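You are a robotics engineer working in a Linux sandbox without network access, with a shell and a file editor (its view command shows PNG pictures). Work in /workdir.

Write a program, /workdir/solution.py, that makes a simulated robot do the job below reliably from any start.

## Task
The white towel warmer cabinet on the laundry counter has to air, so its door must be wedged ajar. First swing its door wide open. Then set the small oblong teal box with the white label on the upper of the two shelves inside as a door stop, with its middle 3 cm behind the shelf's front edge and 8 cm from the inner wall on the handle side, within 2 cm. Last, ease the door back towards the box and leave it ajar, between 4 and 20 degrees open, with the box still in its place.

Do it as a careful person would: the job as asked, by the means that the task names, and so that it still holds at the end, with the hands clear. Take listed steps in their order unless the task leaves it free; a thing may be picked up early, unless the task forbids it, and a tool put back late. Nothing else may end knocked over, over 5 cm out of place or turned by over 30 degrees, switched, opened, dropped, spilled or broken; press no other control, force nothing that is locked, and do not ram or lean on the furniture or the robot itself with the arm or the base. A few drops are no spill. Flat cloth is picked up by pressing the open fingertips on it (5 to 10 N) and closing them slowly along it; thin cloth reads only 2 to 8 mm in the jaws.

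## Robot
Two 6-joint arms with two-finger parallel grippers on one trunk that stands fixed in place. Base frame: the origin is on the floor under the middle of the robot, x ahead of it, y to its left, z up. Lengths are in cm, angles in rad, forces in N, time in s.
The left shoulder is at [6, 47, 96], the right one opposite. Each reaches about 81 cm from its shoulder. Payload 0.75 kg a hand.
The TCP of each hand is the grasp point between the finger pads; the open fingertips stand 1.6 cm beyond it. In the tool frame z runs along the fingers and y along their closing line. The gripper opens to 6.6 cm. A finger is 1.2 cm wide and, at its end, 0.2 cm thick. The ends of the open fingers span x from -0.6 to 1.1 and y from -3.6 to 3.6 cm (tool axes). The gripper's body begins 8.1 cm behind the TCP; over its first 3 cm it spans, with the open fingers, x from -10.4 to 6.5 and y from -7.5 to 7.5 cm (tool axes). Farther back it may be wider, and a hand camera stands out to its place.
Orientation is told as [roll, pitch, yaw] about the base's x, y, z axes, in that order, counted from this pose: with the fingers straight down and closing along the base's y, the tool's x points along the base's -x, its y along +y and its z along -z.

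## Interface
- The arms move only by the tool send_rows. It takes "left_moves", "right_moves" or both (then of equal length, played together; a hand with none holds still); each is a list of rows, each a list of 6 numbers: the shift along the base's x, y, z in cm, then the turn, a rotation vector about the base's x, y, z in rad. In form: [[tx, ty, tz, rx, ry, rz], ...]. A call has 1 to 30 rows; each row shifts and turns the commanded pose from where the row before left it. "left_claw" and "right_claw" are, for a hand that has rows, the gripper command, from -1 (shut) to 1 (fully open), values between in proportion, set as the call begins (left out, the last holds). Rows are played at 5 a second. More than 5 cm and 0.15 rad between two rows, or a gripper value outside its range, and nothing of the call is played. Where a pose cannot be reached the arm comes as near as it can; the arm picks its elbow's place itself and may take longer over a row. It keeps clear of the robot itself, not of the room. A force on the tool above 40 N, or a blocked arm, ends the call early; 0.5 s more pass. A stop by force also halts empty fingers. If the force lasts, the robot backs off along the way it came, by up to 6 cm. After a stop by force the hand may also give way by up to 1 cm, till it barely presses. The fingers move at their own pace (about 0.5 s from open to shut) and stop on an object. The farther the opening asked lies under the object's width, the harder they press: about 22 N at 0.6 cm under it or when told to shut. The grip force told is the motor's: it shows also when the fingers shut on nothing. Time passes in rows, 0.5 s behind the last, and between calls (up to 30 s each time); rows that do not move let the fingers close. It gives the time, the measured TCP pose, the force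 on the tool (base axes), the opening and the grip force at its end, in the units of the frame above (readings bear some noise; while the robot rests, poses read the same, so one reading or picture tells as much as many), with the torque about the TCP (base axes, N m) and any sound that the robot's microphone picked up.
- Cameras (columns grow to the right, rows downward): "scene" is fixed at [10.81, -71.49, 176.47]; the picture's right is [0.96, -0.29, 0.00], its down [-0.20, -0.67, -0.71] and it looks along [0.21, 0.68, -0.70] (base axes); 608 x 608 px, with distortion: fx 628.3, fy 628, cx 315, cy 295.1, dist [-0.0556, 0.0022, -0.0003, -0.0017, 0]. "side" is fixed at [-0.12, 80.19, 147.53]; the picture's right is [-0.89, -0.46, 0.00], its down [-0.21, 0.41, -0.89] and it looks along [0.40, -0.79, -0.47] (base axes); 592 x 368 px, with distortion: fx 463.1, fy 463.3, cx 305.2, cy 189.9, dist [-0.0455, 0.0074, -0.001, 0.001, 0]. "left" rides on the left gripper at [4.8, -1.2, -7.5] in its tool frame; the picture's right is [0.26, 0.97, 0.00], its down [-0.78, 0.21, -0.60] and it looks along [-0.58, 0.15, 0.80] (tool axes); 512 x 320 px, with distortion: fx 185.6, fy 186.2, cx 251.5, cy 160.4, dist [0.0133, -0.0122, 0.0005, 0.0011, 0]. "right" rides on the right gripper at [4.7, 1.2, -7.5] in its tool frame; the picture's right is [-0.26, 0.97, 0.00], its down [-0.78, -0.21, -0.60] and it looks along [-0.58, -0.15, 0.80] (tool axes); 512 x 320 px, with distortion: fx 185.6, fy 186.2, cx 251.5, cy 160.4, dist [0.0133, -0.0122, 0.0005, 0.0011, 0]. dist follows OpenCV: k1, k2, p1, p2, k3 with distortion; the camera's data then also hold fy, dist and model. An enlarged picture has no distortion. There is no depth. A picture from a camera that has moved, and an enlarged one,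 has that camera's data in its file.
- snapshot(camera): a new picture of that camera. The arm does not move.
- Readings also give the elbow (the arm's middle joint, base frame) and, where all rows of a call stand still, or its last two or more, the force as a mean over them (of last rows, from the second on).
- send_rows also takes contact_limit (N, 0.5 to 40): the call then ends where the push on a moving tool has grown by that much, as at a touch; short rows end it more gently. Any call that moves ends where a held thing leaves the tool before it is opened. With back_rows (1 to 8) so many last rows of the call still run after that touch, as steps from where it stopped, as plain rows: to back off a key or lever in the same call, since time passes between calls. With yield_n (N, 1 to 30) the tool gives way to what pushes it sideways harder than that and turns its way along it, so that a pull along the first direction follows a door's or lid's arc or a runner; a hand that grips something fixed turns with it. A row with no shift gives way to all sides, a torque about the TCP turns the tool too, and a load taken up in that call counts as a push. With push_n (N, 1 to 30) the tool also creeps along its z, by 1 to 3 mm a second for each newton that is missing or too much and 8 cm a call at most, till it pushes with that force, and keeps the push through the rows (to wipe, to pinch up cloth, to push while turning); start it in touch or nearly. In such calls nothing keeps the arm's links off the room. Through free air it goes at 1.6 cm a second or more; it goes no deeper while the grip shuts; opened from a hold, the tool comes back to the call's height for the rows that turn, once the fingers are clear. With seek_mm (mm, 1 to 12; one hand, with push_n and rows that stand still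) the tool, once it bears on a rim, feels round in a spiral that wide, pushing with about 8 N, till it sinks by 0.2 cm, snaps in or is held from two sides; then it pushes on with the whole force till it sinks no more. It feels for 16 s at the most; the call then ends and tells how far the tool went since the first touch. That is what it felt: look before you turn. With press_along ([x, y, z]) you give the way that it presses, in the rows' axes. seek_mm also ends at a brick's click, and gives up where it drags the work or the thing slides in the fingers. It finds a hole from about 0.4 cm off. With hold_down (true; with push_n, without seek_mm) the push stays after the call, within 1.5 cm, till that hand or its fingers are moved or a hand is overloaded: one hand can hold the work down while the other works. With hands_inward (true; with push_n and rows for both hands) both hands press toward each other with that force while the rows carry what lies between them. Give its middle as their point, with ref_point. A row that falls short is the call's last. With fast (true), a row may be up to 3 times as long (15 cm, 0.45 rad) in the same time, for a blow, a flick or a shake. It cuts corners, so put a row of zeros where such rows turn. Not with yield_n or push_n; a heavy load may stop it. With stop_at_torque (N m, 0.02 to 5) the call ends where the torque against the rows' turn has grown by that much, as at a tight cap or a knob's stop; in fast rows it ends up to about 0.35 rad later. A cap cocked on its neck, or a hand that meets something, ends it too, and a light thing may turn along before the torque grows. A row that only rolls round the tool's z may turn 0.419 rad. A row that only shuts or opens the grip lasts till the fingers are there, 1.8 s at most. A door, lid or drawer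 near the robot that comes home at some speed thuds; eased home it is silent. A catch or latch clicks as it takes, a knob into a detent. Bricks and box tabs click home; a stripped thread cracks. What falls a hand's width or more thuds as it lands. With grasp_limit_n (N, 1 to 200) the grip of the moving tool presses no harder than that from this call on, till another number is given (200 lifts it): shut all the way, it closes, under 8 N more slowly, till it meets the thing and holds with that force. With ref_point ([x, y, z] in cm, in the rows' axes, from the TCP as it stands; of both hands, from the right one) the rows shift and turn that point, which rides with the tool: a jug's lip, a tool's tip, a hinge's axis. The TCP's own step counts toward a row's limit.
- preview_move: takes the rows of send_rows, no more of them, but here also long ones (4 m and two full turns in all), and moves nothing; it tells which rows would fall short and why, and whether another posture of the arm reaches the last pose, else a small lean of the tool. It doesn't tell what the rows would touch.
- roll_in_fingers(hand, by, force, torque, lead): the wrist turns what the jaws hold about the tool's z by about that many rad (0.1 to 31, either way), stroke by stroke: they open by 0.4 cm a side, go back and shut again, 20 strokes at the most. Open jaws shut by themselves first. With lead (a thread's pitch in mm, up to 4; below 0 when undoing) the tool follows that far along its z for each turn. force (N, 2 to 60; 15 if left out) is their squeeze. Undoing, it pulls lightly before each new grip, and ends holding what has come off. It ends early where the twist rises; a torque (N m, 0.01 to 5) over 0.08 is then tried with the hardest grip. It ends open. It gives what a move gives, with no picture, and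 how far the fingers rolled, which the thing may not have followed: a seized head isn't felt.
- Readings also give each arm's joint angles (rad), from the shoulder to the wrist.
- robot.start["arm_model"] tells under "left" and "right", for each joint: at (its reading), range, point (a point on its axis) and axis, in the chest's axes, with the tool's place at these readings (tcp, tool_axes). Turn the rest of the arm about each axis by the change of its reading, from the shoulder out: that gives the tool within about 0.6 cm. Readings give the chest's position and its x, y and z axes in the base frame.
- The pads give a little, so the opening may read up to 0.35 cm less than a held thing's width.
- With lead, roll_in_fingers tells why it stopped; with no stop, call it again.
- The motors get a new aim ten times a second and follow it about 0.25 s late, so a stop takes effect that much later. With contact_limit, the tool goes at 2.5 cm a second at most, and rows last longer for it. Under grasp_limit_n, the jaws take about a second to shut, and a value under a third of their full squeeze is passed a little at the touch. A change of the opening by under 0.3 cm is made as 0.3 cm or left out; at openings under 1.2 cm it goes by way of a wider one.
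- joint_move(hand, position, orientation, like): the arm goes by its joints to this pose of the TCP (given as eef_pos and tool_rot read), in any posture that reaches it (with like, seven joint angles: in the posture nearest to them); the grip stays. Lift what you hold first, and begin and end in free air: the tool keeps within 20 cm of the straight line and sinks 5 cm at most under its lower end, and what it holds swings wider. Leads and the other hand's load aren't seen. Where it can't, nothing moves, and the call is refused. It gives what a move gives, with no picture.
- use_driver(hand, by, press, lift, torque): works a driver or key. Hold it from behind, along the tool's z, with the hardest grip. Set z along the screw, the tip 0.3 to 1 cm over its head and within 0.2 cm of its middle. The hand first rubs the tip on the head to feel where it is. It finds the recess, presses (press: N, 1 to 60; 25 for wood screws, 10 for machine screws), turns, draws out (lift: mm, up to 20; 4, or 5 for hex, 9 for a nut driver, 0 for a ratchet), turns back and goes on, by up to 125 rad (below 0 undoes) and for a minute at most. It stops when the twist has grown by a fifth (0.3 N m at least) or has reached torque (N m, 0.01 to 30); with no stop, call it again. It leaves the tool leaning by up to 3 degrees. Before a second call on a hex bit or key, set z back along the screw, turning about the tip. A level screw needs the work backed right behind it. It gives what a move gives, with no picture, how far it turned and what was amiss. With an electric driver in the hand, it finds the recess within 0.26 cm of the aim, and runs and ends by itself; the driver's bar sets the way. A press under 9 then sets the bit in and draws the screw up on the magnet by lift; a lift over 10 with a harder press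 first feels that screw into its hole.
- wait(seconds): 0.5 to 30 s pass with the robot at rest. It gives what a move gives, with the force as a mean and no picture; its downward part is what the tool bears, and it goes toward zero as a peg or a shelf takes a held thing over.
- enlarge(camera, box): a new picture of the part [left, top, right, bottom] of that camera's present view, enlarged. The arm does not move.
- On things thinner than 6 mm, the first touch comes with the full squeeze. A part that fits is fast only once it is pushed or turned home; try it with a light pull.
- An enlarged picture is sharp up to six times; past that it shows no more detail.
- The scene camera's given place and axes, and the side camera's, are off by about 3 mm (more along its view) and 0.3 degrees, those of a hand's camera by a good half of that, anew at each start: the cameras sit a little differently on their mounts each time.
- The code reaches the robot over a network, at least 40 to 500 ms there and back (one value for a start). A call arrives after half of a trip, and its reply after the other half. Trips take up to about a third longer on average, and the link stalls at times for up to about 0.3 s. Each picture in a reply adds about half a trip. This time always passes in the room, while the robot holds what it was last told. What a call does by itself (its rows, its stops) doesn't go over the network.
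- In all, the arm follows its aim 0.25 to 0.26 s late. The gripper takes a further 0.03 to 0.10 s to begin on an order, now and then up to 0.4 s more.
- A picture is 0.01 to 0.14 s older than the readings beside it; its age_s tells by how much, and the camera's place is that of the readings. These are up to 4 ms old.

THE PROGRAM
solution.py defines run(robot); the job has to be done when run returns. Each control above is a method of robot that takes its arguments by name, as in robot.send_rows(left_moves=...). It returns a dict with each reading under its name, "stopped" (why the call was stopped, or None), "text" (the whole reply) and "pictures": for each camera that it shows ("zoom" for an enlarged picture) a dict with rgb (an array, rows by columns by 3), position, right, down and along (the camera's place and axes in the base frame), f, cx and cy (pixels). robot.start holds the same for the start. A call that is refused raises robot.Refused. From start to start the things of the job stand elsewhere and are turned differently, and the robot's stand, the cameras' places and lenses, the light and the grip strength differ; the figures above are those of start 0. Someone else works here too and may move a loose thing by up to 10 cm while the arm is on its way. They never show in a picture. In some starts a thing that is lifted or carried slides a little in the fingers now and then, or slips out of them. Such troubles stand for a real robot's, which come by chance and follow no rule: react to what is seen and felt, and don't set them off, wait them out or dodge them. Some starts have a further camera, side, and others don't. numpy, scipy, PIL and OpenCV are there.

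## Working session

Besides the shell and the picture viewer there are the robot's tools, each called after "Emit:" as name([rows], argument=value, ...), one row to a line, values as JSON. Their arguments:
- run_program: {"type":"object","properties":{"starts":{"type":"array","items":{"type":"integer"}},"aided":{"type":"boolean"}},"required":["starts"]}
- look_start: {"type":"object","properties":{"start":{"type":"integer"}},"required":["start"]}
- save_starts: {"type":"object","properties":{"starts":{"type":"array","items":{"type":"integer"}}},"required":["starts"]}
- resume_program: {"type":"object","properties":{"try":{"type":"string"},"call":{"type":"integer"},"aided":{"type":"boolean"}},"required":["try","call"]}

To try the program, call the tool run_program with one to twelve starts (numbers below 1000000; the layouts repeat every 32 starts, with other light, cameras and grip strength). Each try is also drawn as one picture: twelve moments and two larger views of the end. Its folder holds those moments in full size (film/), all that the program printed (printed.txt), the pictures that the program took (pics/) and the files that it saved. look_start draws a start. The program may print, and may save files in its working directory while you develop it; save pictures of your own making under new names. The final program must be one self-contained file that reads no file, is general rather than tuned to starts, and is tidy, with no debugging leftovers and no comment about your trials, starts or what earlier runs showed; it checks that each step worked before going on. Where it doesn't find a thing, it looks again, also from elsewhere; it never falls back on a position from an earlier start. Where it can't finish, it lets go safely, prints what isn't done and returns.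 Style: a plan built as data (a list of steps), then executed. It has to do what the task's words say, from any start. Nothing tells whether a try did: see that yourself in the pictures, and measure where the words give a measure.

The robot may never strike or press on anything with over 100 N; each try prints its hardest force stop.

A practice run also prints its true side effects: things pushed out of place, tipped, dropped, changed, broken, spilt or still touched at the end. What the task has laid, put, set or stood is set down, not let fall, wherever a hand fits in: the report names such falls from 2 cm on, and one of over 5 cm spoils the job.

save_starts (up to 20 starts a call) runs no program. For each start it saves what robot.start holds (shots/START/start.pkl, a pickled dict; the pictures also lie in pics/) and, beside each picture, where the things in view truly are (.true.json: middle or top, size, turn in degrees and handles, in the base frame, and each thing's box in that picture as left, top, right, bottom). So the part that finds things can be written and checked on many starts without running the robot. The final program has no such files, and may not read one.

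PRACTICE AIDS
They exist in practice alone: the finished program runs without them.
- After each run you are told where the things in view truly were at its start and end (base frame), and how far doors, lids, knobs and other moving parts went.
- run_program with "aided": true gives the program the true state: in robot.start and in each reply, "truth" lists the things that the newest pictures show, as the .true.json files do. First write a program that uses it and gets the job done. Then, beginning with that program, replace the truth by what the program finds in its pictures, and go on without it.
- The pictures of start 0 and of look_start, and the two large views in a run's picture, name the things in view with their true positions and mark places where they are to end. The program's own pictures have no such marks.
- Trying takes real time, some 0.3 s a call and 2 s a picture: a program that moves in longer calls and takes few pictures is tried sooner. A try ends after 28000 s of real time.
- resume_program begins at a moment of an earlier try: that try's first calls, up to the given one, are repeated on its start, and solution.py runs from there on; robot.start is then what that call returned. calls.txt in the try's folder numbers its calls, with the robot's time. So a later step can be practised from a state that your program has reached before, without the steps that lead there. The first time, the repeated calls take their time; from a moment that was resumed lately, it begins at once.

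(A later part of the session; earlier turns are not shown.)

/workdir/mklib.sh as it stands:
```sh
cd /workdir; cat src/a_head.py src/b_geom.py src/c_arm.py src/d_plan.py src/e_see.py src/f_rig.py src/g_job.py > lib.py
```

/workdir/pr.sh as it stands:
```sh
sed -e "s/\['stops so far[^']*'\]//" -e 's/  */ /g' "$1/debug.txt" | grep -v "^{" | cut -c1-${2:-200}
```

Emit:
run_program(starts=[4000,4005,4008,4007,4009,4003,4006,4010], aided=true)

```text
start 4000: the program ran to its end; ended at 430 s after 179 calls; force stops 0; side effects: none; picture: runs/045_start4000/film.png
truly, at the start (base frame, cm): towel warmer door middle [61.3, 23.9, 100.9], turned to 0.0 degrees (shut 0.0, open 110.0); slide box middle [44.0, -0.8, 83.7], turned -90.0 degrees
truly, at the end (base frame, cm): towel warmer door middle [57.3, 24.0, 100.9], turned to 11.1 degrees (shut 0.0, open 110.0); slide box middle [66.8, 13.9, 103.5], turned -90.0 degrees; top towel warmer shelf top [75.8, 24.0, 100.8], turned -90.0 degrees; dish cloth middle [77.1, 23.8, 115.1], its own corners [[67.7, 33.7, 115.1], [67.1, 14.9, 115.1], [86.0, 14.3, 115.2], [86.5, 33.0, 115.2]], 100% lying open
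truly, parts that move: towel warmer door turns from 0 (shut) to 110 (open) degrees: 0 at the start, 0 to 96.7 on the way, 11.1 at the end; towel warmer switch turns from -7 (shut) to 7 (open) degrees: -7 at the start, -7 to -7 on the way, -7 at the end; cleaning top drawer slides from 0 (shut) to 360 (open) mm: 0 at the start, 0 to 0 on the way, 0 at the end
did not work: set the box on the upper shelf
did not work: set the box on the upper shelf
did not work: set the box on the upper shelf

start 4005: the program ran to its end; ended at 329 s after 159 calls; force stops 0; side effects: none; picture: runs/045_start4005/film.png
truly, at the start (base frame, cm): towel warmer door middle [61.3, 23.9, 100.9], turned to 0.0 degrees (shut 0.0, open 110.0); slide box middle [45.7, -3.4, 83.7], turned -90.0 degrees
truly, at the end (base frame, cm): towel warmer door middle [57.5, 24.0, 100.9], turned to 10.5 degrees (shut 0.0, open 110.0); slide box middle [67.1, 13.9, 103.5], turned -90.0 degrees; top towel warmer shelf top [75.8, 24.0, 100.8], turned -90.0 degrees; dish cloth middle [77.1, 23.8, 115.1], its own corners [[67.7, 33.7, 115.1], [67.1, 14.9, 115.1], [86.0, 14.3, 115.2], [86.5, 33.0, 115.2]], 100% lying open
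truly, parts that move: towel warmer door turns from 0 (shut) to 110 (open) degrees: 0 at the start, 0 to 97 on the way, 10.5 at the end; towel warmer switch turns from -7 (shut) to 7 (open) degrees: -7 at the start, -7 to -7 on the way, -7 at the end; cleaning top drawer slides from 0 (shut) to 360 (open) mm: 0 at the start, 0 to 0 on the way, 0 at the end
did not work: set the box on the upper shelf
did not work: set the box on the upper shelf

start 4008: the program ran to its end; ended at 327 s after 160 calls; force stops 0; side effects: none; picture: runs/045_start4008/film.png
truly, at the start (base frame, cm): towel warmer door middle [66.3, 23.9, 100.9], turned to 0.0 degrees (shut 0.0, open 110.0); slide box middle [49.1, -2.7, 83.7], turned -90.0 degrees
truly, at the end (base frame, cm): towel warmer door middle [62.5, 24.0, 100.9], turned to 10.6 degrees (shut 0.0, open 110.0); slide box middle [71.7, 14.1, 103.5], turned -95.0 degrees; top towel warmer shelf top [80.8, 24.0, 100.8], turned -90.0 degrees; dish cloth middle [82.1, 23.8, 115.1], its own corners [[72.7, 33.7, 115.1], [72.1, 14.9, 115.1], [91.0, 14.3, 115.2], [91.5, 33.0, 115.2]], 100% lying open
truly, parts that move: towel warmer door turns from 0 (shut) to 110 (open) degrees: 0 at the start, 0 to 97.3 on the way, 10.6 at the end; towel warmer switch turns from -7 (shut) to 7 (open) degrees: -7 at the start, -7 to -7 on the way, -7 at the end; cleaning top drawer slides from 0 (shut) to 360 (open) mm: 0 at the start, 0 to 0 on the way, 0 at the end
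did not work: set the box on the upper shelf
did not work: set the box on the upper shelf

start 4007: the program ran to its end; ended at 332 s after 173 calls; force stops 0; side effects: none; picture: runs/045_start4007/film.png
truly, at the start (base frame, cm): towel warmer door middle [61.3, 23.9, 100.9], turned to 0.0 degrees (shut 0.0, open 110.0); slide box middle [44.8, -2.2, 83.7], turned -90.0 degrees
truly, at the end (base frame, cm): towel warmer door middle [57.3, 24.0, 100.9], turned to 11.1 degrees (shut 0.0, open 110.0); slide box middle [66.9, 13.9, 103.5], turned -89.0 degrees; top towel warmer shelf top [75.8, 24.0, 100.8], turned -90.0 degrees; dish cloth middle [77.1, 23.8, 115.1], its own corners [[67.7, 33.7, 115.1], [67.1, 14.9, 115.1], [86.0, 14.3, 115.2], [86.5, 33.0, 115.2]], 100% lying open
truly, parts that move: towel warmer door turns from 0 (shut) to 110 (open) degrees: 0 at the start, 0 to 95.7 on the way, 11.1 at the end; towel warmer switch turns from -7 (shut) to 7 (open) degrees: -7 at the start, -7 to -7 on the way, -7 at the end; cleaning top drawer slides from 0 (shut) to 360 (open) mm: 0 at the start, 0 to 0 on the way, 0 at the end
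did not work: set the box on the upper shelf
did not work: set the box on the upper shelf

start 4009: the program ran to its end; ended at 319 s after 146 calls; force stops 0; side effects: none; picture: runs/045_start4009/film.png
truly, at the start (base frame, cm): towel warmer door middle [61.3, 23.9, 100.9], turned to 0.0 degrees (shut 0.0, open 110.0); slide box middle [45.7, -2.8, 83.7], turned -90.0 degrees
truly, at the end (base frame, cm): towel warmer door middle [57.2, 24.0, 100.9], turned to 11.2 degrees (shut 0.0, open 110.0); slide box middle [66.8, 13.7, 103.5], turned -90.0 degrees; top towel warmer shelf top [75.8, 24.0, 100.8], turned -90.0 degrees; dish cloth middle [77.1, 23.8, 115.1], its own corners [[67.7, 33.7, 115.1], [67.1, 14.9, 115.1], [86.0, 14.3, 115.2], [86.5, 33.0, 115.2]], 100% lying open
truly, parts that move: towel warmer door turns from 0 (shut) to 110 (open) degrees: 0 at the start, 0 to 96.6 on the way, 11.2 at the end; towel warmer switch turns from -7 (shut) to 7 (open) degrees: -7 at the start, -7 to -7 on the way, -7 at the end; cleaning top drawer slides from 0 (shut) to 360 (open) mm: 0 at the start, 0 to 0 on the way, 0 at the end
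did not work: pick up the box
did not work: set the box on the upper shelf

start 4003: the program ran to its end; ended at 289 s after 122 calls; force stops 0; side effects: none; picture: runs/045_start4003/film.png
truly, at the start (base frame, cm): towel warmer door middle [61.3, -1.1, 100.9], turned to 0.0 degrees (shut 0.0, open 110.0); slide box middle [45.5, -28.1, 83.7], turned -90.0 degrees
truly, at the end (base frame, cm): towel warmer door middle [57.3, -1.0, 100.9], turned to 11.1 degrees (shut 0.0, open 110.0); slide box middle [67.0, -11.3, 103.5], turned -90.0 degrees; wrapped soap middle [61.2, -47.0, 82.4], turned 180.0 degrees; towel warmer switch middle [61.3, -16.0, 84.4], turned to -7.0 degrees (shut -7.0, open 7.0)
truly, parts that move: towel warmer door turns from 0 (shut) to 110 (open) degrees: 0 at the start, 0 to 96.4 on the way, 11.1 at the end; towel warmer switch turns from -7 (shut) to 7 (open) degrees: -7 at the start, -7 to -7 on the way, -7 at the end; cleaning top drawer slides from 0 (shut) to 360 (open) mm: 0 at the start, 0 to 0 on the way, 0 at the end
did not work: pick up the box

start 4006: the program ran to its end; ended at 381 s after 165 calls; force stops 0; side effects: none; picture: runs/045_start4006/film.png
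truly, at the start (base frame, cm): towel warmer door middle [61.3, -1.1, 100.9], turned to 0.0 degrees (shut 0.0, open 110.0); slide box middle [44.1, -26.3, 83.7], turned -90.0 degrees
truly, at the end (base frame, cm): towel warmer door middle [57.3, -1.0, 100.9], turned to 11.2 degrees (shut 0.0, open 110.0); slide box middle [66.9, -11.0, 103.5], turned -90.0 degrees; wrapped soap middle [60.0, -48.9, 82.4], turned 180.0 degrees; towel warmer switch middle [61.3, -16.0, 84.4], turned to -7.0 degrees (shut -7.0, open 7.0)
truly, parts that move: towel warmer door turns from 0 (shut) to 110 (open) degrees: 0 at the start, 0 to 96.4 on the way, 11.2 at the end; towel warmer switch turns from -7 (shut) to 7 (open) degrees: -7 at the start, -7 to -7 on the way, -7 at the end; cleaning top drawer slides from 0 (shut) to 360 (open) mm: 0 at the start, 0 to 0 on the way, 0 at the end
did not work: set the box on the upper shelf
did not work: set the box on the upper shelf

start 4010: the program ran to its end; ended at 396 s after 180 calls; force stops 0; side effects: none; picture: runs/045_start4010/film.png
truly, at the start (base frame, cm): towel warmer door middle [61.3, -1.1, 100.9], turned to 0.0 degrees (shut 0.0, open 110.0); slide box middle [45.9, -28.7, 83.7], turned -90.0 degrees
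truly, at the end (base frame, cm): towel warmer door middle [57.2, -1.0, 100.9], turned to 11.3 degrees (shut 0.0, open 110.0); slide box middle [66.8, -11.1, 103.5], turned -91.0 degrees; wrapped soap middle [58.7, -47.0, 82.4], turned 180.0 degrees; towel warmer switch middle [61.3, -16.0, 84.4], turned to -7.0 degrees (shut -7.0, open 7.0)
truly, parts that move: towel warmer door turns from 0 (shut) to 110 (open) degrees: 0 at the start, 0 to 96.3 on the way, 11.3 at the end; towel warmer switch turns from -7 (shut) to 7 (open) degrees: -7 at the start, -7 to -7 on the way, -7 at the end; cleaning top drawer slides from 0 (shut) to 360 (open) mm: 0 at the start, 0 to 0 on the way, 0 at the end
did not work: pick up the box
did not work: set the box on the upper shelf
did not work: set the box on the upper shelf
```

```bash
cd /workdir; for s in 4000 4005 4008 4007 4009 4003 4006 4010; do echo == $s; grep -n "HOOK\|plan pick\|search box\|did not\|stopped\|leant" runs/045_start$s/debug.txt | sed -e 's/  */ /g' | cut -c1-190; done
```

```text
== 4000
37: search box #39 (array([44.13, -0.23, 83.49]), 0, 0) merit 122 ([44.0, -0.8, 83.7], -90.0, 0)
39: plan pick 2.3 left [-3. -0. -0.2] dip 30 turn 0 flat
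60:HOOK 1.5 [44.1 -0.4 91.1] [44.7, -1.0, 87.6] 114 5.54
66:HOOK stood [46.3, -1.2, 86.5] 90
67:did not work: set the box on the upper shelf
69: search box #74 (array([46.5 , -0.72, 86.25]), -35, -90) merit 134 ([46.3, -1.2, 86.5], -91.0, 90)
71: plan pick 4.9 left [-2.2 -0. -0.2] dip 35 turn 6 STAND
104:did not work: set the box on the upper shelf
106: search box #104 (array([46.7 , 9.34, 86.34]), -76, -90) merit 160 ([46.6, 8.7, 86.5], 34.0, 90)
108: plan pick 2.5 left [-3. -0. -0.2] dip 30 turn 0 flat
133: #125 t296 l 14 [43.8 2.7 82.5] F [ 1 -2 -1] w 5.54 24.6 [ 1.1 0.8 1.5 -1.4 0.9 2.1] ["stopped in row 14 (left hand): the force on the tool changed by as much as was asked; the commanded
136:did not work: set the box on the upper shelf
138: search box #129 (array([48.41, 1.14, 83.48]), -2, 0) merit 175 ([48.3, 0.5, 83.7], -92.0, 0)
140: plan pick 2.1 left [-3.6 0. 0.6] dip 35 turn 0 flat
== 4005
37: search box #39 (array([45.91, -2.91, 83.56]), 0, 0) merit 245 ([45.7, -3.4, 83.7], -90.0, 0)
39: plan pick 2.3 left [-3.6 -0. -0.2] dip 30 turn 0 flat
59:HOOK 2.0 [44.9 -2.7 90.6] [46.0, -3.5, 87.1] 102 5.55
65:HOOK stood [47.2, -3.9, 86.5] 90
66:did not work: set the box on the upper shelf
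68: search box #71 (array([47.44, -3.35, 86.42]), 5, -90) merit 256 ([47.2, -3.9, 86.5], -89.0, 90)
70: plan pick 4.4 right [-2.2 -0. -0.2] dip 30 turn 4 STAND
107:did not work: set the box on the upper shelf
109: search box #105 (array([46.49, 1.7 , 86.38]), -34, -89) merit 247 ([46.3, 1.2, 86.5], -4.0, 90)
111: plan pick 2.5 left [-3. -0. -0.2] dip 30 turn 0 flat
== 4008
37: search box #39 (array([49.94, -3.57, 83.47]), 0, 0) merit 160 ([49.1, -2.7, 83.7], -90.0, 0)
39: plan pick 2.6 left [-3.6 -0. -0.2] dip 30 turn 0 flat
59:HOOK 2.0 [49.3 -3.3 90.9] [50.0, -3.1, 87.1] 99 5.53
65:HOOK stood [51.0, -3.4, 86.5] 90
66:did not work: set the box on the upper shelf
68: search box #71 (array([51.91, -4.3 , 86.26]), -31, -89) merit 248 ([51.0, -3.4, 86.5], -102.0, 90)
70: plan pick 3.6 right [-2.2 -0. -0.2] dip 45 turn 4 STAND
110:did not work: set the box on the upper shelf
112: search box #107 (array([52.38, 0.16, 86.35]), -35, -89) merit 251 ([51.5, 0.9, 86.5], -4.0, 90)
114: plan pick 2.2 left [-3.6 0. 0.6] dip 35 turn 0 flat
== 4007
37: search box #39 (array([45.18, -2.1 , 83.55]), -2, 0) merit 61 ([44.8, -2.2, 83.7], -90.0, 0)
41: search box #43 (array([45.27, -2.32, 83.37]), 0, 0) merit 285 ([44.8, -2.2, 83.7], -90.0, 0)
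43: plan pick 2.5 left [-3. -0. -0.2] dip 30 turn 0 flat
66:HOOK 1.0 [45.1 -2.7 91.5] [45.0, -2.7, 88.3] 121 5.54
72:HOOK stood [46.7, -2.8, 86.5] 90
73:did not work: set the box on the upper shelf
75: search box #84 (array([47.22, -2.89, 86.34]), -87, -89) merit 169 ([46.7, -2.8, 86.5], -91.0, 90)
77: plan pick 4.5 right [-2.2 -0. -0.2] dip 30 turn 4 STAND
114:did not work: set the box on the upper shelf
116: search box #118 (array([46.74, 0.92, 86.34]), -71, -89) merit 179 ([46.3, 1.0, 86.5], 0.0, 90)
118: plan pick 2.5 left [-3. -0. -0.2] dip 30 turn 0 flat
== 4009
37: search box #39 (array([45.67, -2.76, 83.46]), 0, -1) merit 233 ([45.7, -2.8, 83.7], -90.0, 0)
39: plan pick 2.3 left [-3.6 -0. -0.2] dip 30 turn 0 flat
47:did not work: pick up the box
49: search box #46 (array([47.25, -8.62, 83.53]), -176, 1) merit 109 ([47.4, -8.6, 83.7], -88.0, 0)
51: plan pick 2.8 right [-2.2 -0. -0.2] dip 45 turn 1 flat
75:HOOK 1.0 [47.8 -7.8 91. ] [49.7, -7.9, 91.4] 0 5.52
86:did not work: set the box on the upper shelf
88: search box #87 (array([45.65, 0.55, 83.51]), 3, -1) merit 186 ([45.7, 0.5, 83.7], -87.0, 0)
90: plan pick 2.3 left [-3.6 -0. -0.2] dip 30 turn 0 flat
== 4003
38: search box #40 (array([ 45.56, -27.69, 83.35]), 1, -1) merit 292 ([45.5, -28.1, 83.7], -90.0, 0)
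40: plan pick 2.1 right [-3.6 -0. -0.2] dip 35 turn 0 flat
48:did not work: pick up the box
50: search box #47 (array([ 54.57, -26.63, 83.42]), 1, -1) merit 285 ([54.5, -27.1, 83.7], -90.0, 0)
52: plan pick 1.9 right [-3. 0. 0.6] dip 35 turn 0 flat
75:HOOK 1.0 [ 54. -26.4 91.8] [57.0, -26.9, 91.4] 0 5.53
== 4006
36: search box #38 (array([ 44.27, -25.84, 83.44]), 1, 0) merit 207 ([44.1, -26.3, 83.7], -90.0, 0)
38: plan pick 2.1 right [-3.6 -0. -0.2] dip 35 turn 0 flat
58:HOOK 2.0 [ 43.3 -25.6 90.8] [44.5, -26.0, 87.0] 98 5.54
64:HOOK stood [45.2, -25.5, 86.5] 90
65:did not work: set the box on the upper shelf
67: search box #70 (array([ 45.45, -25.29, 86.24]), 61, -89) merit 107 ([45.2, -25.5, 86.5], -90.0, 90)
69: plan pick 3.1 right [-2.2 -0. -0.2] dip 30 turn 2 STAND
100:did not work: set the box on the upper shelf
102: search box #98 (array([ 46.01, -23.92, 86.27]), 40, -89) merit 149 ([45.8, -24.5, 86.5], 90.0, 90)
104: plan pick 2.5 right [-3. -0. -0.2] dip 30 turn 0 flat
== 4010
36: search box #38 (array([ 45.53, -28.28, 83.74]), 1, 0) merit 186 ([45.9, -28.7, 83.7], -90.0, 0)
38: plan pick 2.1 right [-3.6 -0. -0.2] dip 35 turn 0 flat
46:did not work: pick up the box
48: search box #45 (array([ 47.33, -23.26, 83.66]), 180, 0) merit 175 ([47.6, -23.8, 83.7], -90.0, 0)
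50: plan pick 2.1 right [-3. 0. 0.6] dip 35 turn 1 flat
72:HOOK 1.2 [ 46.8 -23. 91.9] [47.5, -23.4, 88.0] 104 5.54
78:HOOK stood [48.6, -23.1, 86.5] 90
79:did not work: set the box on the upper shelf
81: search box #83 (array([ 48.34, -22.56, 86.47]), 43, -90) merit 169 ([48.6, -23.1, 86.5], -88.0, 90)
83: plan pick 3.4 right [-2.2 -0. -0.2] dip 30 turn 2 STAND
116:did not work: set the box on the upper shelf
118: search box #113 (array([ 45.69, -23.62, 86.54]), 16, -89) merit 166 ([46.0, -24.1, 86.5], 91.0, 90)
120: plan pick 2.5 right [-3. -0. -0.2] dip 30 turn 0 flat
```

```bash
cd /workdir; sh pr.sh runs/045_start4000 190 | sed -n '108,138p'; python show.py runs/045_start4000 115 117 122 123
```

```text
 plan pick 2.5 left [-3. -0. -0.2] dip 30 turn 0 flat
 #105 t241 l 17 [42. 8.1 98.8] F [ 15 -20 3] w 6.61 0.0 [ 0.9 0.5 1.1 -0.2 1.4 -0. ] 
 #106 t245 l 17 [ 42.5 11.2 100.6] F [ 15 -15 4] w 6.61 0.0 [0.8 0.4 1.3 0.1 1.2 1.4] 
 #107 t250 l 16 [ 43.1 14.5 103. ] F [ 14 -11 3] w 6.61 0.1 [0.6 0.2 1.6 0.4 1. 2.7] 
 look #108 [0.16 0.19 0.04] [ 0.7 -1.6 1.5] merit 12
 box #108 [46.66 9.22 85.72] yaw 100.9 pitch 89.3 merit 65 traced 1.00 ([46.6, 8.7, 86.5], 34.0, 90)
 #109 t254 l 7 [44.2 13.1 98.8] F [ 2 -1 6] w 6.61 0.1 [0.6 0.2 1.6 0.3 0.8 2.7] 
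 look #110 [ 0.1 -0.26 0.17] [-0.2 -1.7 -0.4] merit 15
 box #110 [46.62 9.37 85.68] yaw 89.7 pitch 88.9 merit 66 traced 1.00 ([46.6, 8.7, 86.5], 34.0, 90)
 #111 t258 l 5 [45.3 11.8 94.2] F [-11 10 0] w 6.61 0.0 [0.7 0.3 1.6 0.3 0.7 2.7] 
 look #112 [0.19 0.05 0.27] [ 0.2 -1.2 0.2] merit 3
 box #112 [46.58 9.27 85.95] yaw 86.1 pitch 88.9 merit 61 traced 1.00 ([46.6, 8.7, 86.5], 34.0, 90)
 #113 t262 l 5 [46.3 10.4 91.9] F [-12 10 1] w 6.61 0.1 [0.7 0.4 1.6 0.3 0.7 2.7] 
 #114 t264 l 6 [47.2 9.3 89.1] F [-12 9 2] w 6.61 0.0 [0.7 0.5 1.6 0.3 0.6 2.7] 
 #115 t267 l 6 [47.2 9.2 89.2] F [-8 7 1] w 5.54 24.9 [0.7 0.5 1.5 0.3 0.6 2.7] 
 held #116 [-2.61 -0. -0.15] dip 30.0 -> [46.64 9.25 86.21] yaw 85.9 pitch 88.9 merit 29 ([46.5, 8.6, 86.5], 34.0, 90)
 #117 t270 l 5 [46.9 9.2 90.8] F [ 1 0 -9] w 5.54 25.4 [0.7 0.5 1.5 0.3 0.7 2.8] 
 held #118 [-2.57 -0. -0.16] dip 29.9 -> [46.28 9.37 87.92] yaw 124.2 pitch 87.2 merit 60 ([46.2, 8.8, 88.2], 34.0, 88)
done: pick up the box
 #119 t276 l 16 [49.1 11.7 99.7] F [-6 7 -3] w 5.63 25.5 [ 0.8 0.5 1.2 -0.3 1.2 2. ] 
 #120 t280 l 15 [ 52.1 14.5 105.4] F [ 14 -17 1] w 5.54 25.1 [ 0.8 0.3 1.4 -0.8 0.9 1.2] 
 #121 t282 l 3 [ 51.6 15.8 105. ] F [ 13 -14 0] w 5.54 24.1 [ 0.8 0.3 1.6 -1. 0.8 1.4] 
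 held #122 [-6. 0. -0.69] dip 20.6 -> [ 57.4 14.93 105.66] yaw 0.5 pitch 9.0 merit 28 ([56.7, 14.5, 105.4], -88.0, 14)
 held #123 [-5.91 0. -0.69] dip 19.9 -> [ 57.31 14.93 105.61] yaw 0.5 pitch 9.7 merit 29 ([56.7, 14.5, 105.4], -88.0, 14)
 #124 t288 l 10 [43.6 3. 95. ] F [-6 16 0] w 5.54 24.5 [ 1.1 0.6 1.4 -1.1 1. 1.8] 
 #125 t296 l 14 [43.8 2.7 82.5] F [ 1 -2 -1] w 5.54 24.6 [ 1.1 0.8 1.5 -1.4 0.9 2.1] ["stopped in row 14 (left hand): the force on the tool changed by as much as was asked; the commanded pos
 #126 t298 l 6 [43.8 2.7 82.5] F [ 1 -2 -1] w 6.61 0.0 [ 1.1 0.8 1.5 -1.4 0.9 2.1] 
 #127 t301 l 10 [36.1 3.1 85.8] F [ 6 -15 -8] w 6.61 0.0 [ 1.3 0.7 1.6 -1.3 1. 2.2] 
did not work: set the box on the upper shelf
 door #129 96.5 lead 67 expected 96.5 true 96.7
 search box #129 (array([48.41, 1.14, 83.48]), -2, 0) merit 175 ([48.3, 0.5, 83.7], -92.0, 0)
```

```bash
cd /workdir; cp -r src src_bak6; sh mklib.sh; cp lib.py solution.py; awk 'length>120' solution.py; python -m pyflakes solution.py 2>&1 | head; diff solution_v3_12of12.py solution.py
```

```text
python3.13: No module named pyflakes
453c453
<     """Tool poses on the box in its frame, and a penalty for the shallow and the less handy ones."""
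---
>     """Tool poses on the box in its frame, and a penalty for those that hold or show it less well."""
458c458
<     return grasps[free], (0.03 * np.abs(along) + 0.3 * up + 0.3 * np.abs(dip - 32 * DEG))[free]
---
>     return grasps[free], (0.03 * np.abs(along + 2.2) + 0.3 * up + 0.3 * np.abs(dip - 32 * DEG))[free]
489,490c489,492
< def plan_set_down(arm, cabinet, angle, grasps, boxes):
<     """For each grasp the best margin for leaving the box in one of the poses, and that pose.
---
> def standing_poses(cabinet):
>     """Poses of the box on its end on the counter, with its top to the front or to a side."""
>     return np.array([cabinet @ pose((x, y, COUNTER_Z + BOX_SIZE[0] / 2), aim(yaw * DEG, 0))
>                      for yaw in (180, 150, -150, 120, -120, 90, -90) for x, y, _ in COUNTER_PLACES])
492,493c494,505
<     A nearly straight elbow is avoided, as the joints' friction then reads as a large force.
<     """
---
> 
> def is_upright(box):
>     return box[2, 2] > 0.7
> 
> 
> def stretch(arm, tools):
>     """A penalty for a nearly straight elbow, at which the joints' friction reads as a large force."""
>     return (1.0 - arm.solve(tools)[0][..., 2]).clip(0)
> 
> 
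> def plan_set_down(arm, cabinet, angle, grasps, boxes):
>     """For each grasp the best margin for leaving the box in one of the poses, and that pose."""
495,496c507,508
<     stretch = (1.0 - arm.solve(boxes[:, None] @ grasps)[0][..., 2]).clip(0)
<     best = np.argmax(np.minimum(margins, 2.0) - 2.5 * stretch - 0.3 * np.linspace(0, 1, len(boxes))[:, None], 0)
---
>     penalty = 2.5 * stretch(arm, boxes[:, None] @ grasps) + 0.3 * np.linspace(0, 1, len(boxes))[:, None]
>     best = np.argmax(np.minimum(margins, 2.0) - penalty, 0)
499a512,524
> def plan_carry(arms, cabinet, angle, box, turns, goals):
>     """The best (margin, hand, turn, grasp) to bring the box to one of the goals; the grasp is in the turned frame."""
>     grasps, penalty = box_grasps()
>     found = []
>     for (hand, arm), turn in itertools.product(arms.items(), turns):
>         margin = rate_handling(arm, cabinet, angle, box @ turn, grasps)
>         if margin.max() > 0:
>             margin = np.minimum(margin, plan_set_down(arm, cabinet, angle, grasps, goals @ turn)[0])
>         merit = np.minimum(margin, 2.2) - penalty - stretch(arm, box @ turn @ grasps)
>         found.append((merit.max(), margin[merit.argmax()], hand, turn, grasps[merit.argmax()]))
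>     return max(found, key=lambda f: f[0])[1:]
> 
> 
501c526
<     """The best (margin, hand, box, grasp), with the box's frame turned to suit the grasp.
---
>     """The best (margin, hand, turn, grasp) for the box, and the poses in which it may go back on the counter.
503,504c528,529
<     Grasps that will set the box down top up come first. Of these, one that also serves on the
<     shelf comes before one that can only lay the box down better.
---
>     A grasp that serves on the shelf comes first, then one that lays the box down better. A box on
>     its end that no grasp would bring top up is stood anew, so that the next one does.
506,515c531,533
<     grasps, penalty = box_grasps()
<     for turns, places in itertools.product((BOX_TURNS[:2], BOX_TURNS), ([BOX_GOAL], COUNTER_PLACES)):
<         found = []
<         for hand, arm in arms.items():
<             leaving = plan_set_down(arm, cabinet, angle, grasps, resting_poses(cabinet, places))[0]
<             for turn in turns:
<                 margin = np.minimum(rate_handling(arm, cabinet, angle, box @ turn, grasps), leaving)
<                 merit = np.minimum(margin, 2.2) - penalty
<                 found.append((merit.max(), margin[merit.argmax()], hand, box @ turn, grasps[merit.argmax()]))
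<         best = max(found, key=lambda f: f[0])[1:]
---
>     shelf, counter = resting_poses(cabinet, [BOX_GOAL]), resting_poses(cabinet, COUNTER_PLACES)
>     for goals in (shelf, counter):
>         best = plan_carry(arms, cabinet, angle, box, BOX_TURNS[:2], goals)
518,519c536,542
<     return best
< 
---
>     if best[0] >= SAFE or is_upright(box):
>         return best, counter
>     stands = standing_poses(cabinet)
>     margins = np.array([plan_carry(arms, cabinet, angle, stand, BOX_TURNS[:1], shelf)[0] for stand in stands])
>     stands = stands[margins >= min(margins.max(), 2.0)]
>     best = plan_carry(arms, cabinet, angle, box, BOX_TURNS[::2], stands)
>     return best, stands @ best[2]
1108c1131,1132
<         self.box, self.hand, self.grasp, self.marks = None, None, None, None
---
>         self.box, self.rests = None, None
>         self.hand, self.grasp, self.marks = None, None, None
1267c1291
<                     if abs(self.box[2, 0]) > 0.7:
---
>                     if not is_upright(self.box):
1329c1353,1354
<         margin, hand, self.box, grasp = plan_pick(self.arms, self.cabinet, self.angle, self.box)
---
>         (margin, hand, turn, grasp), self.rests = plan_pick(self.arms, self.cabinet, self.angle, self.box)
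>         self.box = self.box @ turn
1401c1426
<             self.set_down(resting_poses(self.cabinet, COUNTER_PLACES))
---
>             self.set_down(self.rests)
1403,1404c1428
<             box = plan_set_down(self.arms[self.hand], self.cabinet, self.angle, self.grasp[None],
<                                 resting_poses(self.cabinet, COUNTER_PLACES))[1][0]
---
>             box = plan_set_down(self.arms[self.hand], self.cabinet, self.angle, self.grasp[None], self.rests)[1][0]
1412,1413c1436,1437
<         """Sets the box on the shelf; if this grasp won't do for that, lays it down for a new one."""
<         placed = self.set_down(resting_poses(self.cabinet, [BOX_GOAL]))
---
>         """Sets the box on the shelf; if this grasp won't do for that, puts it down for a new one."""
>         placed = is_upright(self.rests[0]) and self.set_down(resting_poses(self.cabinet, [BOX_GOAL]))
```

Emit:
run_program(starts=[6047,7020,7021,7022,7023,7024,7025,7026,7027,7028,7029,7030])

```text
start 6047: the program ran to its end; ended at 218 s after 96 calls; force stops 0; side effects: none; picture: runs/046_start6047/film.png
truly, at the start (base frame, cm): towel warmer door middle [61.3, 23.9, 100.9], turned to 0.0 degrees (shut 0.0, open 110.0); slide box middle [43.2, -2.6, 83.7], turned -90.0 degrees
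truly, at the end (base frame, cm): towel warmer door middle [57.7, 24.0, 100.9], turned to 10.0 degrees (shut 0.0, open 110.0); slide box middle [67.0, 13.4, 103.5], turned -89.0 degrees; top towel warmer shelf top [75.8, 24.0, 100.8], turned -90.0 degrees; dish cloth middle [77.1, 23.8, 115.1], its own corners [[67.7, 33.7, 115.1], [67.1, 14.9, 115.1], [86.0, 14.3, 115.2], [86.5, 33.0, 115.2]], 100% lying open
truly, parts that move: towel warmer door turns from 0 (shut) to 110 (open) degrees: 0 at the start, 0 to 96 on the way, 10 at the end; towel warmer switch turns from -7 (shut) to 7 (open) degrees: -7 at the start, -7 to -7 on the way, -7 at the end; cleaning top drawer slides from 0 (shut) to 360 (open) mm: 0 at the start, 0 to 0 on the way, 0 at the end
done: find the cabinet
done: pull the door open by its handle
done: swing the door wide open
done: look into the open cabinet
done: find the box
done: pick up the box
done: set the box on the upper shelf
done: have the door wide open
done: check the box's place
done: ease the door back until it is ajar
done: check the door and the box through the gap
done: clear the hands

start 7020: the program ran to its end; ended at 229 s after 100 calls; force stops 0; side effects: none; picture: runs/046_start7020/film.png
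truly, at the start (base frame, cm): towel warmer door middle [61.3, -1.1, 100.9], turned to 0.0 degrees (shut 0.0, open 110.0); slide box middle [46.1, -25.2, 83.7], turned -90.0 degrees
truly, at the end (base frame, cm): towel warmer door middle [57.2, -1.0, 100.9], turned to 11.4 degrees (shut 0.0, open 110.0); slide box middle [66.9, -11.1, 103.5], turned -86.0 degrees; wrapped soap middle [60.0, -45.6, 82.4], turned -180.0 degrees; towel warmer switch middle [61.4, -16.0, 84.4], turned to -7.0 degrees (shut -7.0, open 7.0)
truly, parts that move: towel warmer door turns from 0 (shut) to 110 (open) degrees: 0 at the start, 0 to 96.6 on the way, 11.4 at the end; towel warmer switch turns from -7 (shut) to 7 (open) degrees: -7 at the start, -7 to -7 on the way, -7 at the end; cleaning top drawer slides from 0 (shut) to 360 (open) mm: 0 at the start, 0 to 0 on the way, 0 at the end
done: find the cabinet
done: pull the door open by its handle
done: swing the door wide open
done: look into the open cabinet
done: find the box
done: pick up the box
done: set the box on the upper shelf
done: have the door wide open
done: check the box's place
done: ease the door back until it is ajar
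done: check the door and the box through the gap
done: clear the hands

start 7021: the program ran to its end; ended at 218 s after 101 calls; force stops 0; side effects: none; picture: runs/046_start7021/film.png
truly, at the start (base frame, cm): towel warmer door middle [61.3, -1.1, 100.9], turned to 0.0 degrees (shut 0.0, open 110.0); slide box middle [43.4, -28.6, 83.7], turned -90.0 degrees
truly, at the end (base frame, cm): towel warmer door middle [57.3, -1.0, 100.9], turned to 10.9 degrees (shut 0.0, open 110.0); slide box middle [66.8, -11.3, 103.5], turned -90.0 degrees; wrapped soap middle [61.2, -47.0, 82.4], turned -180.0 degrees; towel warmer switch middle [61.4, -16.0, 84.4], turned to -7.0 degrees (shut -7.0, open 7.0)
truly, parts that move: towel warmer door turns from 0 (shut) to 110 (open) degrees: 0 at the start, 0 to 95.8 on the way, 10.9 at the end; towel warmer switch turns from -7 (shut) to 7 (open) degrees: -7 at the start, -7 to -7 on the way, -7 at the end; cleaning top drawer slides from 0 (shut) to 360 (open) mm: 0 at the start, 0 to 0 on the way, 0 at the end
done: find the cabinet
done: pull the door open by its handle
done: swing the door wide open
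done: look into the open cabinet
done: find the box
done: pick up the box
done: set the box on the upper shelf
done: have the door wide open
done: check the box's place
done: ease the door back until it is ajar
done: check the door and the box through the gap
done: clear the hands

start 7022: the program ran to its end; ended at 227 s after 101 calls; force stops 0; side effects: none; picture: runs/046_start7022/film.png
truly, at the start (base frame, cm): towel warmer door middle [61.3, -1.1, 100.9], turned to 0.0 degrees (shut 0.0, open 110.0); slide box middle [44.2, -28.6, 83.7], turned -90.0 degrees
truly, at the end (base frame, cm): towel warmer door middle [57.4, -1.0, 100.9], turned to 10.8 degrees (shut 0.0, open 110.0); slide box middle [66.8, -11.2, 103.5], turned -85.0 degrees; wrapped soap middle [60.0, -45.4, 82.4], turned -180.0 degrees; towel warmer switch middle [61.4, -16.0, 84.4], turned to -7.0 degrees (shut -7.0, open 7.0)
truly, parts that move: towel warmer door turns from 0 (shut) to 110 (open) degrees: 0 at the start, 0 to 95.4 on the way, 10.8 at the end; towel warmer switch turns from -7 (shut) to 7 (open) degrees: -7 at the start, -7 to -7 on the way, -7 at the end; cleaning top drawer slides from 0 (shut) to 360 (open) mm: 0 at the start, 0 to 0 on the way, 0 at the end
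done: find the cabinet
done: pull the door open by its handle
done: swing the door wide open
done: look into the open cabinet
done: find the box
done: pick up the box
done: set the box on the upper shelf
done: have the door wide open
done: check the box's place
done: ease the door back until it is ajar
done: check the door and the box through the gap
done: clear the hands

start 7023: the program ran to its end; ended at 268 s after 110 calls; force stops 1, the hardest at 40 N; side effects: none; picture: runs/046_start7023/film.png
truly, at the start (base frame, cm): towel warmer door middle [61.3, -1.1, 100.9], turned to 0.0 degrees (shut 0.0, open 110.0); slide box middle [44.4, -27.8, 83.7], turned -90.0 degrees
truly, at the end (base frame, cm): towel warmer door middle [57.2, -1.0, 100.9], turned to 11.3 degrees (shut 0.0, open 110.0); slide box middle [66.8, -11.4, 103.5], turned -90.0 degrees; wrapped soap middle [60.0, -45.3, 82.4], turned -180.0 degrees; towel warmer switch middle [61.4, -16.0, 84.4], turned to -7.0 degrees (shut -7.0, open 7.0)
truly, parts that move: towel warmer door turns from 0 (shut) to 110 (open) degrees: 0 at the start, 0 to 96.4 on the way, 11.3 at the end; towel warmer switch turns from -7 (shut) to 7 (open) degrees: -7 at the start, -7 to -7 on the way, -7 at the end; cleaning top drawer slides from 0 (shut) to 360 (open) mm: 0 at the start, 0 to 0 on the way, 0 at the end
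done: find the cabinet
done: pull the door open by its handle
done: swing the door wide open
done: look into the open cabinet
done: find the box
did not work: pick up the box
done: find the box
done: pick up the box
done: set the box on the upper shelf
done: have the door wide open
done: check the box's place
done: ease the door back until it is ajar
done: check the door and the box through the gap
done: clear the hands

start 7024: the program ran to its end; ended at 207 s after 99 calls; force stops 0; side effects: none; picture: runs/046_start7024/film.png
truly, at the start (base frame, cm): towel warmer door middle [61.3, -1.1, 100.9], turned to 0.0 degrees (shut 0.0, open 110.0); slide box middle [44.0, -27.3, 83.7], turned -90.0 degrees
truly, at the end (base frame, cm): towel warmer door middle [57.4, -1.0, 100.9], turned to 10.8 degrees (shut 0.0, open 110.0); slide box middle [66.9, -10.6, 103.5], turned -86.0 degrees; wrapped soap middle [60.0, -48.8, 82.4], turned 180.0 degrees; towel warmer switch middle [61.3, -16.0, 84.4], turned to -7.0 degrees (shut -7.0, open 7.0); dish cloth middle [77.1, -1.3, 115.1], its own corners [[67.7, 8.6, 115.1], [67.1, -10.1, 115.1], [85.9, -10.8, 115.2], [86.5, 7.9, 115.2]], 100% lying open
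truly, parts that move: towel warmer door turns from 0 (shut) to 110 (open) degrees: 0 at the start, 0 to 96.9 on the way, 10.8 at the end; towel warmer switch turns from -7 (shut) to 7 (open) degrees: -7 at the start, -7 to -7 on the way, -7 at the end; cleaning top drawer slides from 0 (shut) to 360 (open) mm: 0 at the start, 0 to 0 on the way, 0 at the end
done: find the cabinet
done: pull the door open by its handle
done: swing the door wide open
done: look into the open cabinet
done: find the box
done: pick up the box
done: set the box on the upper shelf
done: have the door wide open
done: check the box's place
done: ease the door back until it is ajar
done: check the door and the box through the gap
done: clear the hands

start 7025: the program ran to its end; ended at 224 s after 104 calls; force stops 0; side effects: none; picture: runs/046_start7025/film.png
truly, at the start (base frame, cm): towel warmer door middle [66.3, -6.1, 100.9], turned to 0.0 degrees (shut 0.0, open 110.0); slide box middle [48.1, -31.7, 83.7], turned -90.0 degrees
truly, at the end (base frame, cm): towel warmer door middle [62.1, -6.0, 100.9], turned to 11.7 degrees (shut 0.0, open 110.0); slide box middle [72.3, -16.2, 103.5], turned -89.0 degrees; wrapped soap middle [65.0, -50.0, 82.4], turned 180.0 degrees; towel warmer switch middle [66.3, -21.0, 84.4], turned to -7.0 degrees (shut -7.0, open 7.0)
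truly, parts that move: towel warmer door turns from 0 (shut) to 110 (open) degrees: 0 at the start, 0 to 97.1 on the way, 11.7 at the end; towel warmer switch turns from -7 (shut) to 7 (open) degrees: -7 at the start, -7 to -7 on the way, -7 at the end; cleaning top drawer slides from 0 (shut) to 360 (open) mm: 0 at the start, 0 to 0 on the way, 0 at the end
done: find the cabinet
done: pull the door open by its handle
done: swing the door wide open
done: look into the open cabinet
done: find the box
did not work: pick up the box
done: find the box
done: pick up the box
done: set the box on the upper shelf
done: have the door wide open
done: check the box's place
done: ease the door back until it is ajar
done: check the door and the box through the gap
done: clear the hands

start 7026: the program ran to its end; ended at 291 s after 120 calls; force stops 0; side effects: none; picture: runs/046_start7026/film.png
truly, at the start (base frame, cm): towel warmer door middle [61.3, -1.1, 100.9], turned to 0.0 degrees (shut 0.0, open 110.0); slide box middle [44.4, -28.4, 83.7], turned -90.0 degrees
truly, at the end (base frame, cm): towel warmer door middle [57.2, -1.0, 100.9], turned to 11.4 degrees (shut 0.0, open 110.0); slide box middle [66.9, -11.4, 103.5], turned -85.0 degrees; wrapped soap middle [61.4, -47.0, 82.4], turned 180.0 degrees; towel warmer switch middle [61.3, -16.0, 84.4], turned to -7.0 degrees (shut -7.0, open 7.0)
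truly, parts that move: towel warmer door turns from 0 (shut) to 110 (open) degrees: 0 at the start, 0 to 96.7 on the way, 11.4 at the end; towel warmer switch turns from -7 (shut) to 7 (open) degrees: -7 at the start, -7 to -7 on the way, -7 at the end; cleaning top drawer slides from 0 (shut) to 360 (open) mm: 0 at the start, 0 to 0 on the way, 0 at the end
done: find the cabinet
done: pull the door open by its handle
done: swing the door wide open
done: look into the open cabinet
done: find the box
done: pick up the box
did not work: set the box on the upper shelf
done: find the box
done: pick up the box
done: set the box on the upper shelf
done: have the door wide open
done: check the box's place
done: ease the door back until it is ajar
done: check the door and the box through the gap
done: clear the hands

start 7027: the program ran to its end; ended at 233 s after 101 calls; force stops 0; side effects: none; picture: runs/046_start7027/film.png
truly, at the start (base frame, cm): towel warmer door middle [61.3, -1.1, 100.9], turned to 0.0 degrees (shut 0.0, open 110.0); slide box middle [44.2, -27.8, 83.7], turned -90.0 degrees
truly, at the end (base frame, cm): towel warmer door middle [57.1, -1.0, 100.9], turned to 11.5 degrees (shut 0.0, open 110.0); slide box middle [66.7, -11.2, 103.5], turned -84.0 degrees; top towel warmer shelf top [75.8, -1.0, 100.8], turned -90.0 degrees; wrapped soap middle [61.8, -47.0, 82.4], turned 180.0 degrees; towel warmer switch middle [61.3, -16.0, 84.4], turned to -7.0 degrees (shut -7.0, open 7.0)
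truly, parts that move: towel warmer door turns from 0 (shut) to 110 (open) degrees: 0 at the start, 0 to 97.3 on the way, 11.5 at the end; towel warmer switch turns from -7 (shut) to 7 (open) degrees: -7 at the start, -7 to -7 on the way, -7 at the end; cleaning top drawer slides from 0 (shut) to 360 (open) mm: 0 at the start, 0 to 0 on the way, 0 at the end
done: find the cabinet
done: pull the door open by its handle
done: swing the door wide open
done: look into the open cabinet
done: find the box
done: pick up the box
done: set the box on the upper shelf
done: have the door wide open
done: check the box's place
done: ease the door back until it is ajar
done: check the door and the box through the gap
done: clear the hands

start 7028: the program ran to its end; ended at 288 s after 142 calls; force stops 0; side effects: none; picture: runs/046_start7028/film.png
truly, at the start (base frame, cm): towel warmer door middle [61.3, -1.1, 100.9], turned to 0.0 degrees (shut 0.0, open 110.0); slide box middle [44.8, -26.6, 83.7], turned -90.0 degrees; towel warmer switch middle [61.3, -16.0, 84.4], turned to -7.0 degrees (shut -7.0, open 7.0)
truly, at the end (base frame, cm): towel warmer door middle [57.2, -1.0, 100.9], turned to 11.4 degrees (shut 0.0, open 110.0); slide box middle [66.6, -11.3, 103.5], turned -90.0 degrees; wrapped soap middle [61.9, -47.0, 82.4], turned 180.0 degrees; towel warmer switch middle [61.3, -16.0, 84.4], turned to -7.0 degrees (shut -7.0, open 7.0); dish cloth middle [77.1, -1.3, 115.1], its own corners [[67.7, 8.6, 115.1], [67.1, -10.1, 115.1], [85.9, -10.8, 115.2], [86.5, 7.9, 115.2]], 100% lying open
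truly, parts that move: towel warmer door turns from 0 (shut) to 110 (open) degrees: 0 at the start, 0 to 96.7 on the way, 11.4 at the end; towel warmer switch turns from -7 (shut) to 7 (open) degrees: -7 at the start, -7 to -7 on the way, -7 at the end; cleaning top drawer slides from 0 (shut) to 360 (open) mm: 0 at the start, 0 to 0 on the way, 0 at the end
done: find the cabinet
done: pull the door open by its handle
done: swing the door wide open
done: look into the open cabinet
done: find the box
done: pick up the box
did not work: set the box on the upper shelf
done: find the box
did not work: pick up the box
done: find the box
did not work: pick up the box
done: find the box
done: pick up the box
done: set the box on the upper shelf
done: have the door wide open
done: check the box's place
done: ease the door back until it is ajar
done: check the door and the box through the gap
done: clear the hands

start 7029: the program ran to its end; ended at 233 s after 101 calls; force stops 0; side effects: none; picture: runs/046_start7029/film.png
truly, at the start (base frame, cm): towel warmer door middle [66.3, -6.1, 100.9], turned to 0.0 degrees (shut 0.0, open 110.0); slide box middle [49.4, -31.5, 83.7], turned -90.0 degrees
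truly, at the end (base frame, cm): towel warmer door middle [62.2, -6.0, 100.9], turned to 11.2 degrees (shut 0.0, open 110.0); slide box middle [72.1, -16.4, 103.5], turned -90.0 degrees; wrapped soap middle [65.0, -53.4, 82.4], turned 180.0 degrees; towel warmer switch middle [66.3, -21.0, 84.4], turned to -7.0 degrees (shut -7.0, open 7.0)
truly, parts that move: towel warmer door turns from 0 (shut) to 110 (open) degrees: 0 at the start, 0 to 96.6 on the way, 11.2 at the end; towel warmer switch turns from -7 (shut) to 7 (open) degrees: -7 at the start, -7 to -7 on the way, -7 at the end; cleaning top drawer slides from 0 (shut) to 360 (open) mm: 0 at the start, 0 to 0 on the way, 0 at the end
done: find the cabinet
done: pull the door open by its handle
done: swing the door wide open
done: look into the open cabinet
done: find the box
done: pick up the box
done: set the box on the upper shelf
done: have the door wide open
done: check the box's place
done: ease the door back until it is ajar
done: check the door and the box through the gap
done: clear the hands

start 7030: the program ran to its end; ended at 247 s after 110 calls; force stops 0; side effects: none; picture: runs/046_start7030/film.png
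truly, at the start (base frame, cm): towel warmer door middle [61.3, 23.9, 100.9], turned to 0.0 degrees (shut 0.0, open 110.0); slide box middle [45.7, -2.8, 83.7], turned -90.0 degrees
truly, at the end (base frame, cm): towel warmer door middle [57.2, 24.0, 100.9], turned to 11.2 degrees (shut 0.0, open 110.0); slide box middle [66.8, 14.2, 103.5], turned -88.0 degrees; top towel warmer shelf top [75.8, 24.0, 100.8], turned -90.0 degrees; wrapped soap middle [58.1, -22.0, 82.4], turned -180.0 degrees; towel warmer switch middle [61.4, 9.0, 84.4], turned to -7.0 degrees (shut -7.0, open 7.0); dish cloth middle [77.1, 23.8, 115.1], its own corners [[67.7, 33.7, 115.1], [67.1, 14.9, 115.1], [86.0, 14.3, 115.2], [86.5, 33.0, 115.2]], 100% lying open; towel warmer plug middle [93.8, -4.0, 101.0], turned -90.0 degrees
truly, parts that move: towel warmer door turns from 0 (shut) to 110 (open) degrees: 0 at the start, 0 to 96.8 on the way, 11.2 at the end; towel warmer switch turns from -7 (shut) to 7 (open) degrees: -7 at the start, -7 to -7 on the way, -7 at the end; cleaning top drawer slides from 0 (shut) to 360 (open) mm: 0 at the start, 0 to 0 on the way, 0 at the end; mending top drawer slides from 0 (shut) to 360 (open) mm: 0 at the start, 0 to 0 on the way, 0 at the end
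done: find the cabinet
done: pull the door open by its handle
done: swing the door wide open
done: look into the open cabinet
done: find the box
did not work: pick up the box
done: find the box
done: pick up the box
did not work: set the box on the upper shelf
done: find the box
done: pick up the box
done: set the box on the upper shelf
done: have the door wide open
done: check the box's place
done: ease the door back until it is ajar
done: check the door and the box through the gap
done: clear the hands
```

```bash
cd /workdir; cat runs/046_start7023/calls.txt | sed -n 36,80p | tr '\n' ';'; echo; ls runs/046_start7023/pics | grep png | tr '\n' ' '; echo; ls runs/046_start7023/film; ls runs/046_start7028/pics | grep png | tr '\n' ' '
```

```text
36 91.5 s snapshot;37 94.4 s snapshot;38 94.9 s snapshot;39 103.0 s send_rows;40 103.3 s snapshot;41 107.2 s send_rows;42 107.5 s snapshot;43 111.0 s send_rows;44 111.3 s snapshot;45 111.7 s snapshot;46 117.7 s send_rows;47 118.0 s snapshot;48 121.6 s send_rows;49 121.9 s snapshot;50 125.2 s send_rows;51 125.5 s snapshot;52 129.1 s send_rows;53 131.1 s send_rows;54 133.3 s send_rows;55 133.6 s snapshot;56 135.7 s send_rows;57 136.0 s snapshot;58 141.6 s send_rows;59 142.0 s snapshot;60 147.1 s send_rows;61 147.4 s snapshot;62 150.0 s send_rows;63 151.2 s send_rows;64 152.8 s send_rows;65 154.0 s send_rows;66 154.3 s snapshot;67 156.6 s send_rows;68 157.6 s send_rows;69 158.7 s send_rows;70 159.7 s send_rows;71 160.7 s send_rows;72 162.9 s send_rows;73 165.7 s send_rows;74 167.7 s send_rows;75 167.9 s snapshot;76 169.7 s snapshot;77 170.2 s snapshot;78 179.9 s send_rows;79 182.3 s send_rows;80 198.2 s send_rows;
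000_left.png 000_right.png 000_scene.png 000_side.png 001_scene.png 002_side.png 003_left.png 004_right.png 007_right.png 009_right.png 012_right.png 024_scene.png 025_side.png 034_scene.png 035_side.png 039_scene.png 040_side.png 044_right.png 045_scene.png 046_side.png 047_scene.png 048_side.png 051_right.png 053_right.png 056_scene.png 057_side.png 060_right.png 062_right.png 065_right.png 070_right.png 072_right.png 075_right.png 077_right.png 083_right.png 094_right.png 095_scene.png 096_side.png 107_scene.png 108_side.png 110_scene.png 111_side.png 120_scene.png 121_side.png 124_scene.png 125_side.png 129_right.png 130_scene.png 131_side.png 133_scene.png 134_side.png 
00_0s.png
01_35s.png
02_50s.png
03_74s.png
04_87s.png
05_111s.png
06_125s.png
07_159s.png
08_180s.png
09_219s.png
10_244s.png
11_268s.png
000_left.png 000_right.png 000_scene.png 000_side.png 001_scene.png 002_side.png 003_left.png 004_right.png 007_right.png 009_right.png 012_right.png 024_scene.png 025_side.png 034_scene.png 035_side.png 038_scene.png 039_side.png 043_right.png 044_scene.png 045_side.png 046_scene.png 047_side.png 050_right.png 052_right.png 055_right.png 060_right.png 062_right.png 065_scene.png 066_side.png 070_right.png 072_right.png 075_right.png 080_right.png 082_right.png 084_right.png 087_right.png 093_scene.png 094_side.png 096_right.png 099_right.png 101_scene.png 102_side.png 104_right.png 107_right.png 109_right.png 114_right.png 116_right.png 120_right.png 123_right.png 126_right.png 133_right.png 134_scene.png 135_side.png 146_scene.png 147_side.png 149_scene.png 150_side.png 154_scene.png 155_side.png 158_scene.png 159_side.png 162_right.png 163_scene.png 164_side.png 167_scene.png 168_side.png 
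```

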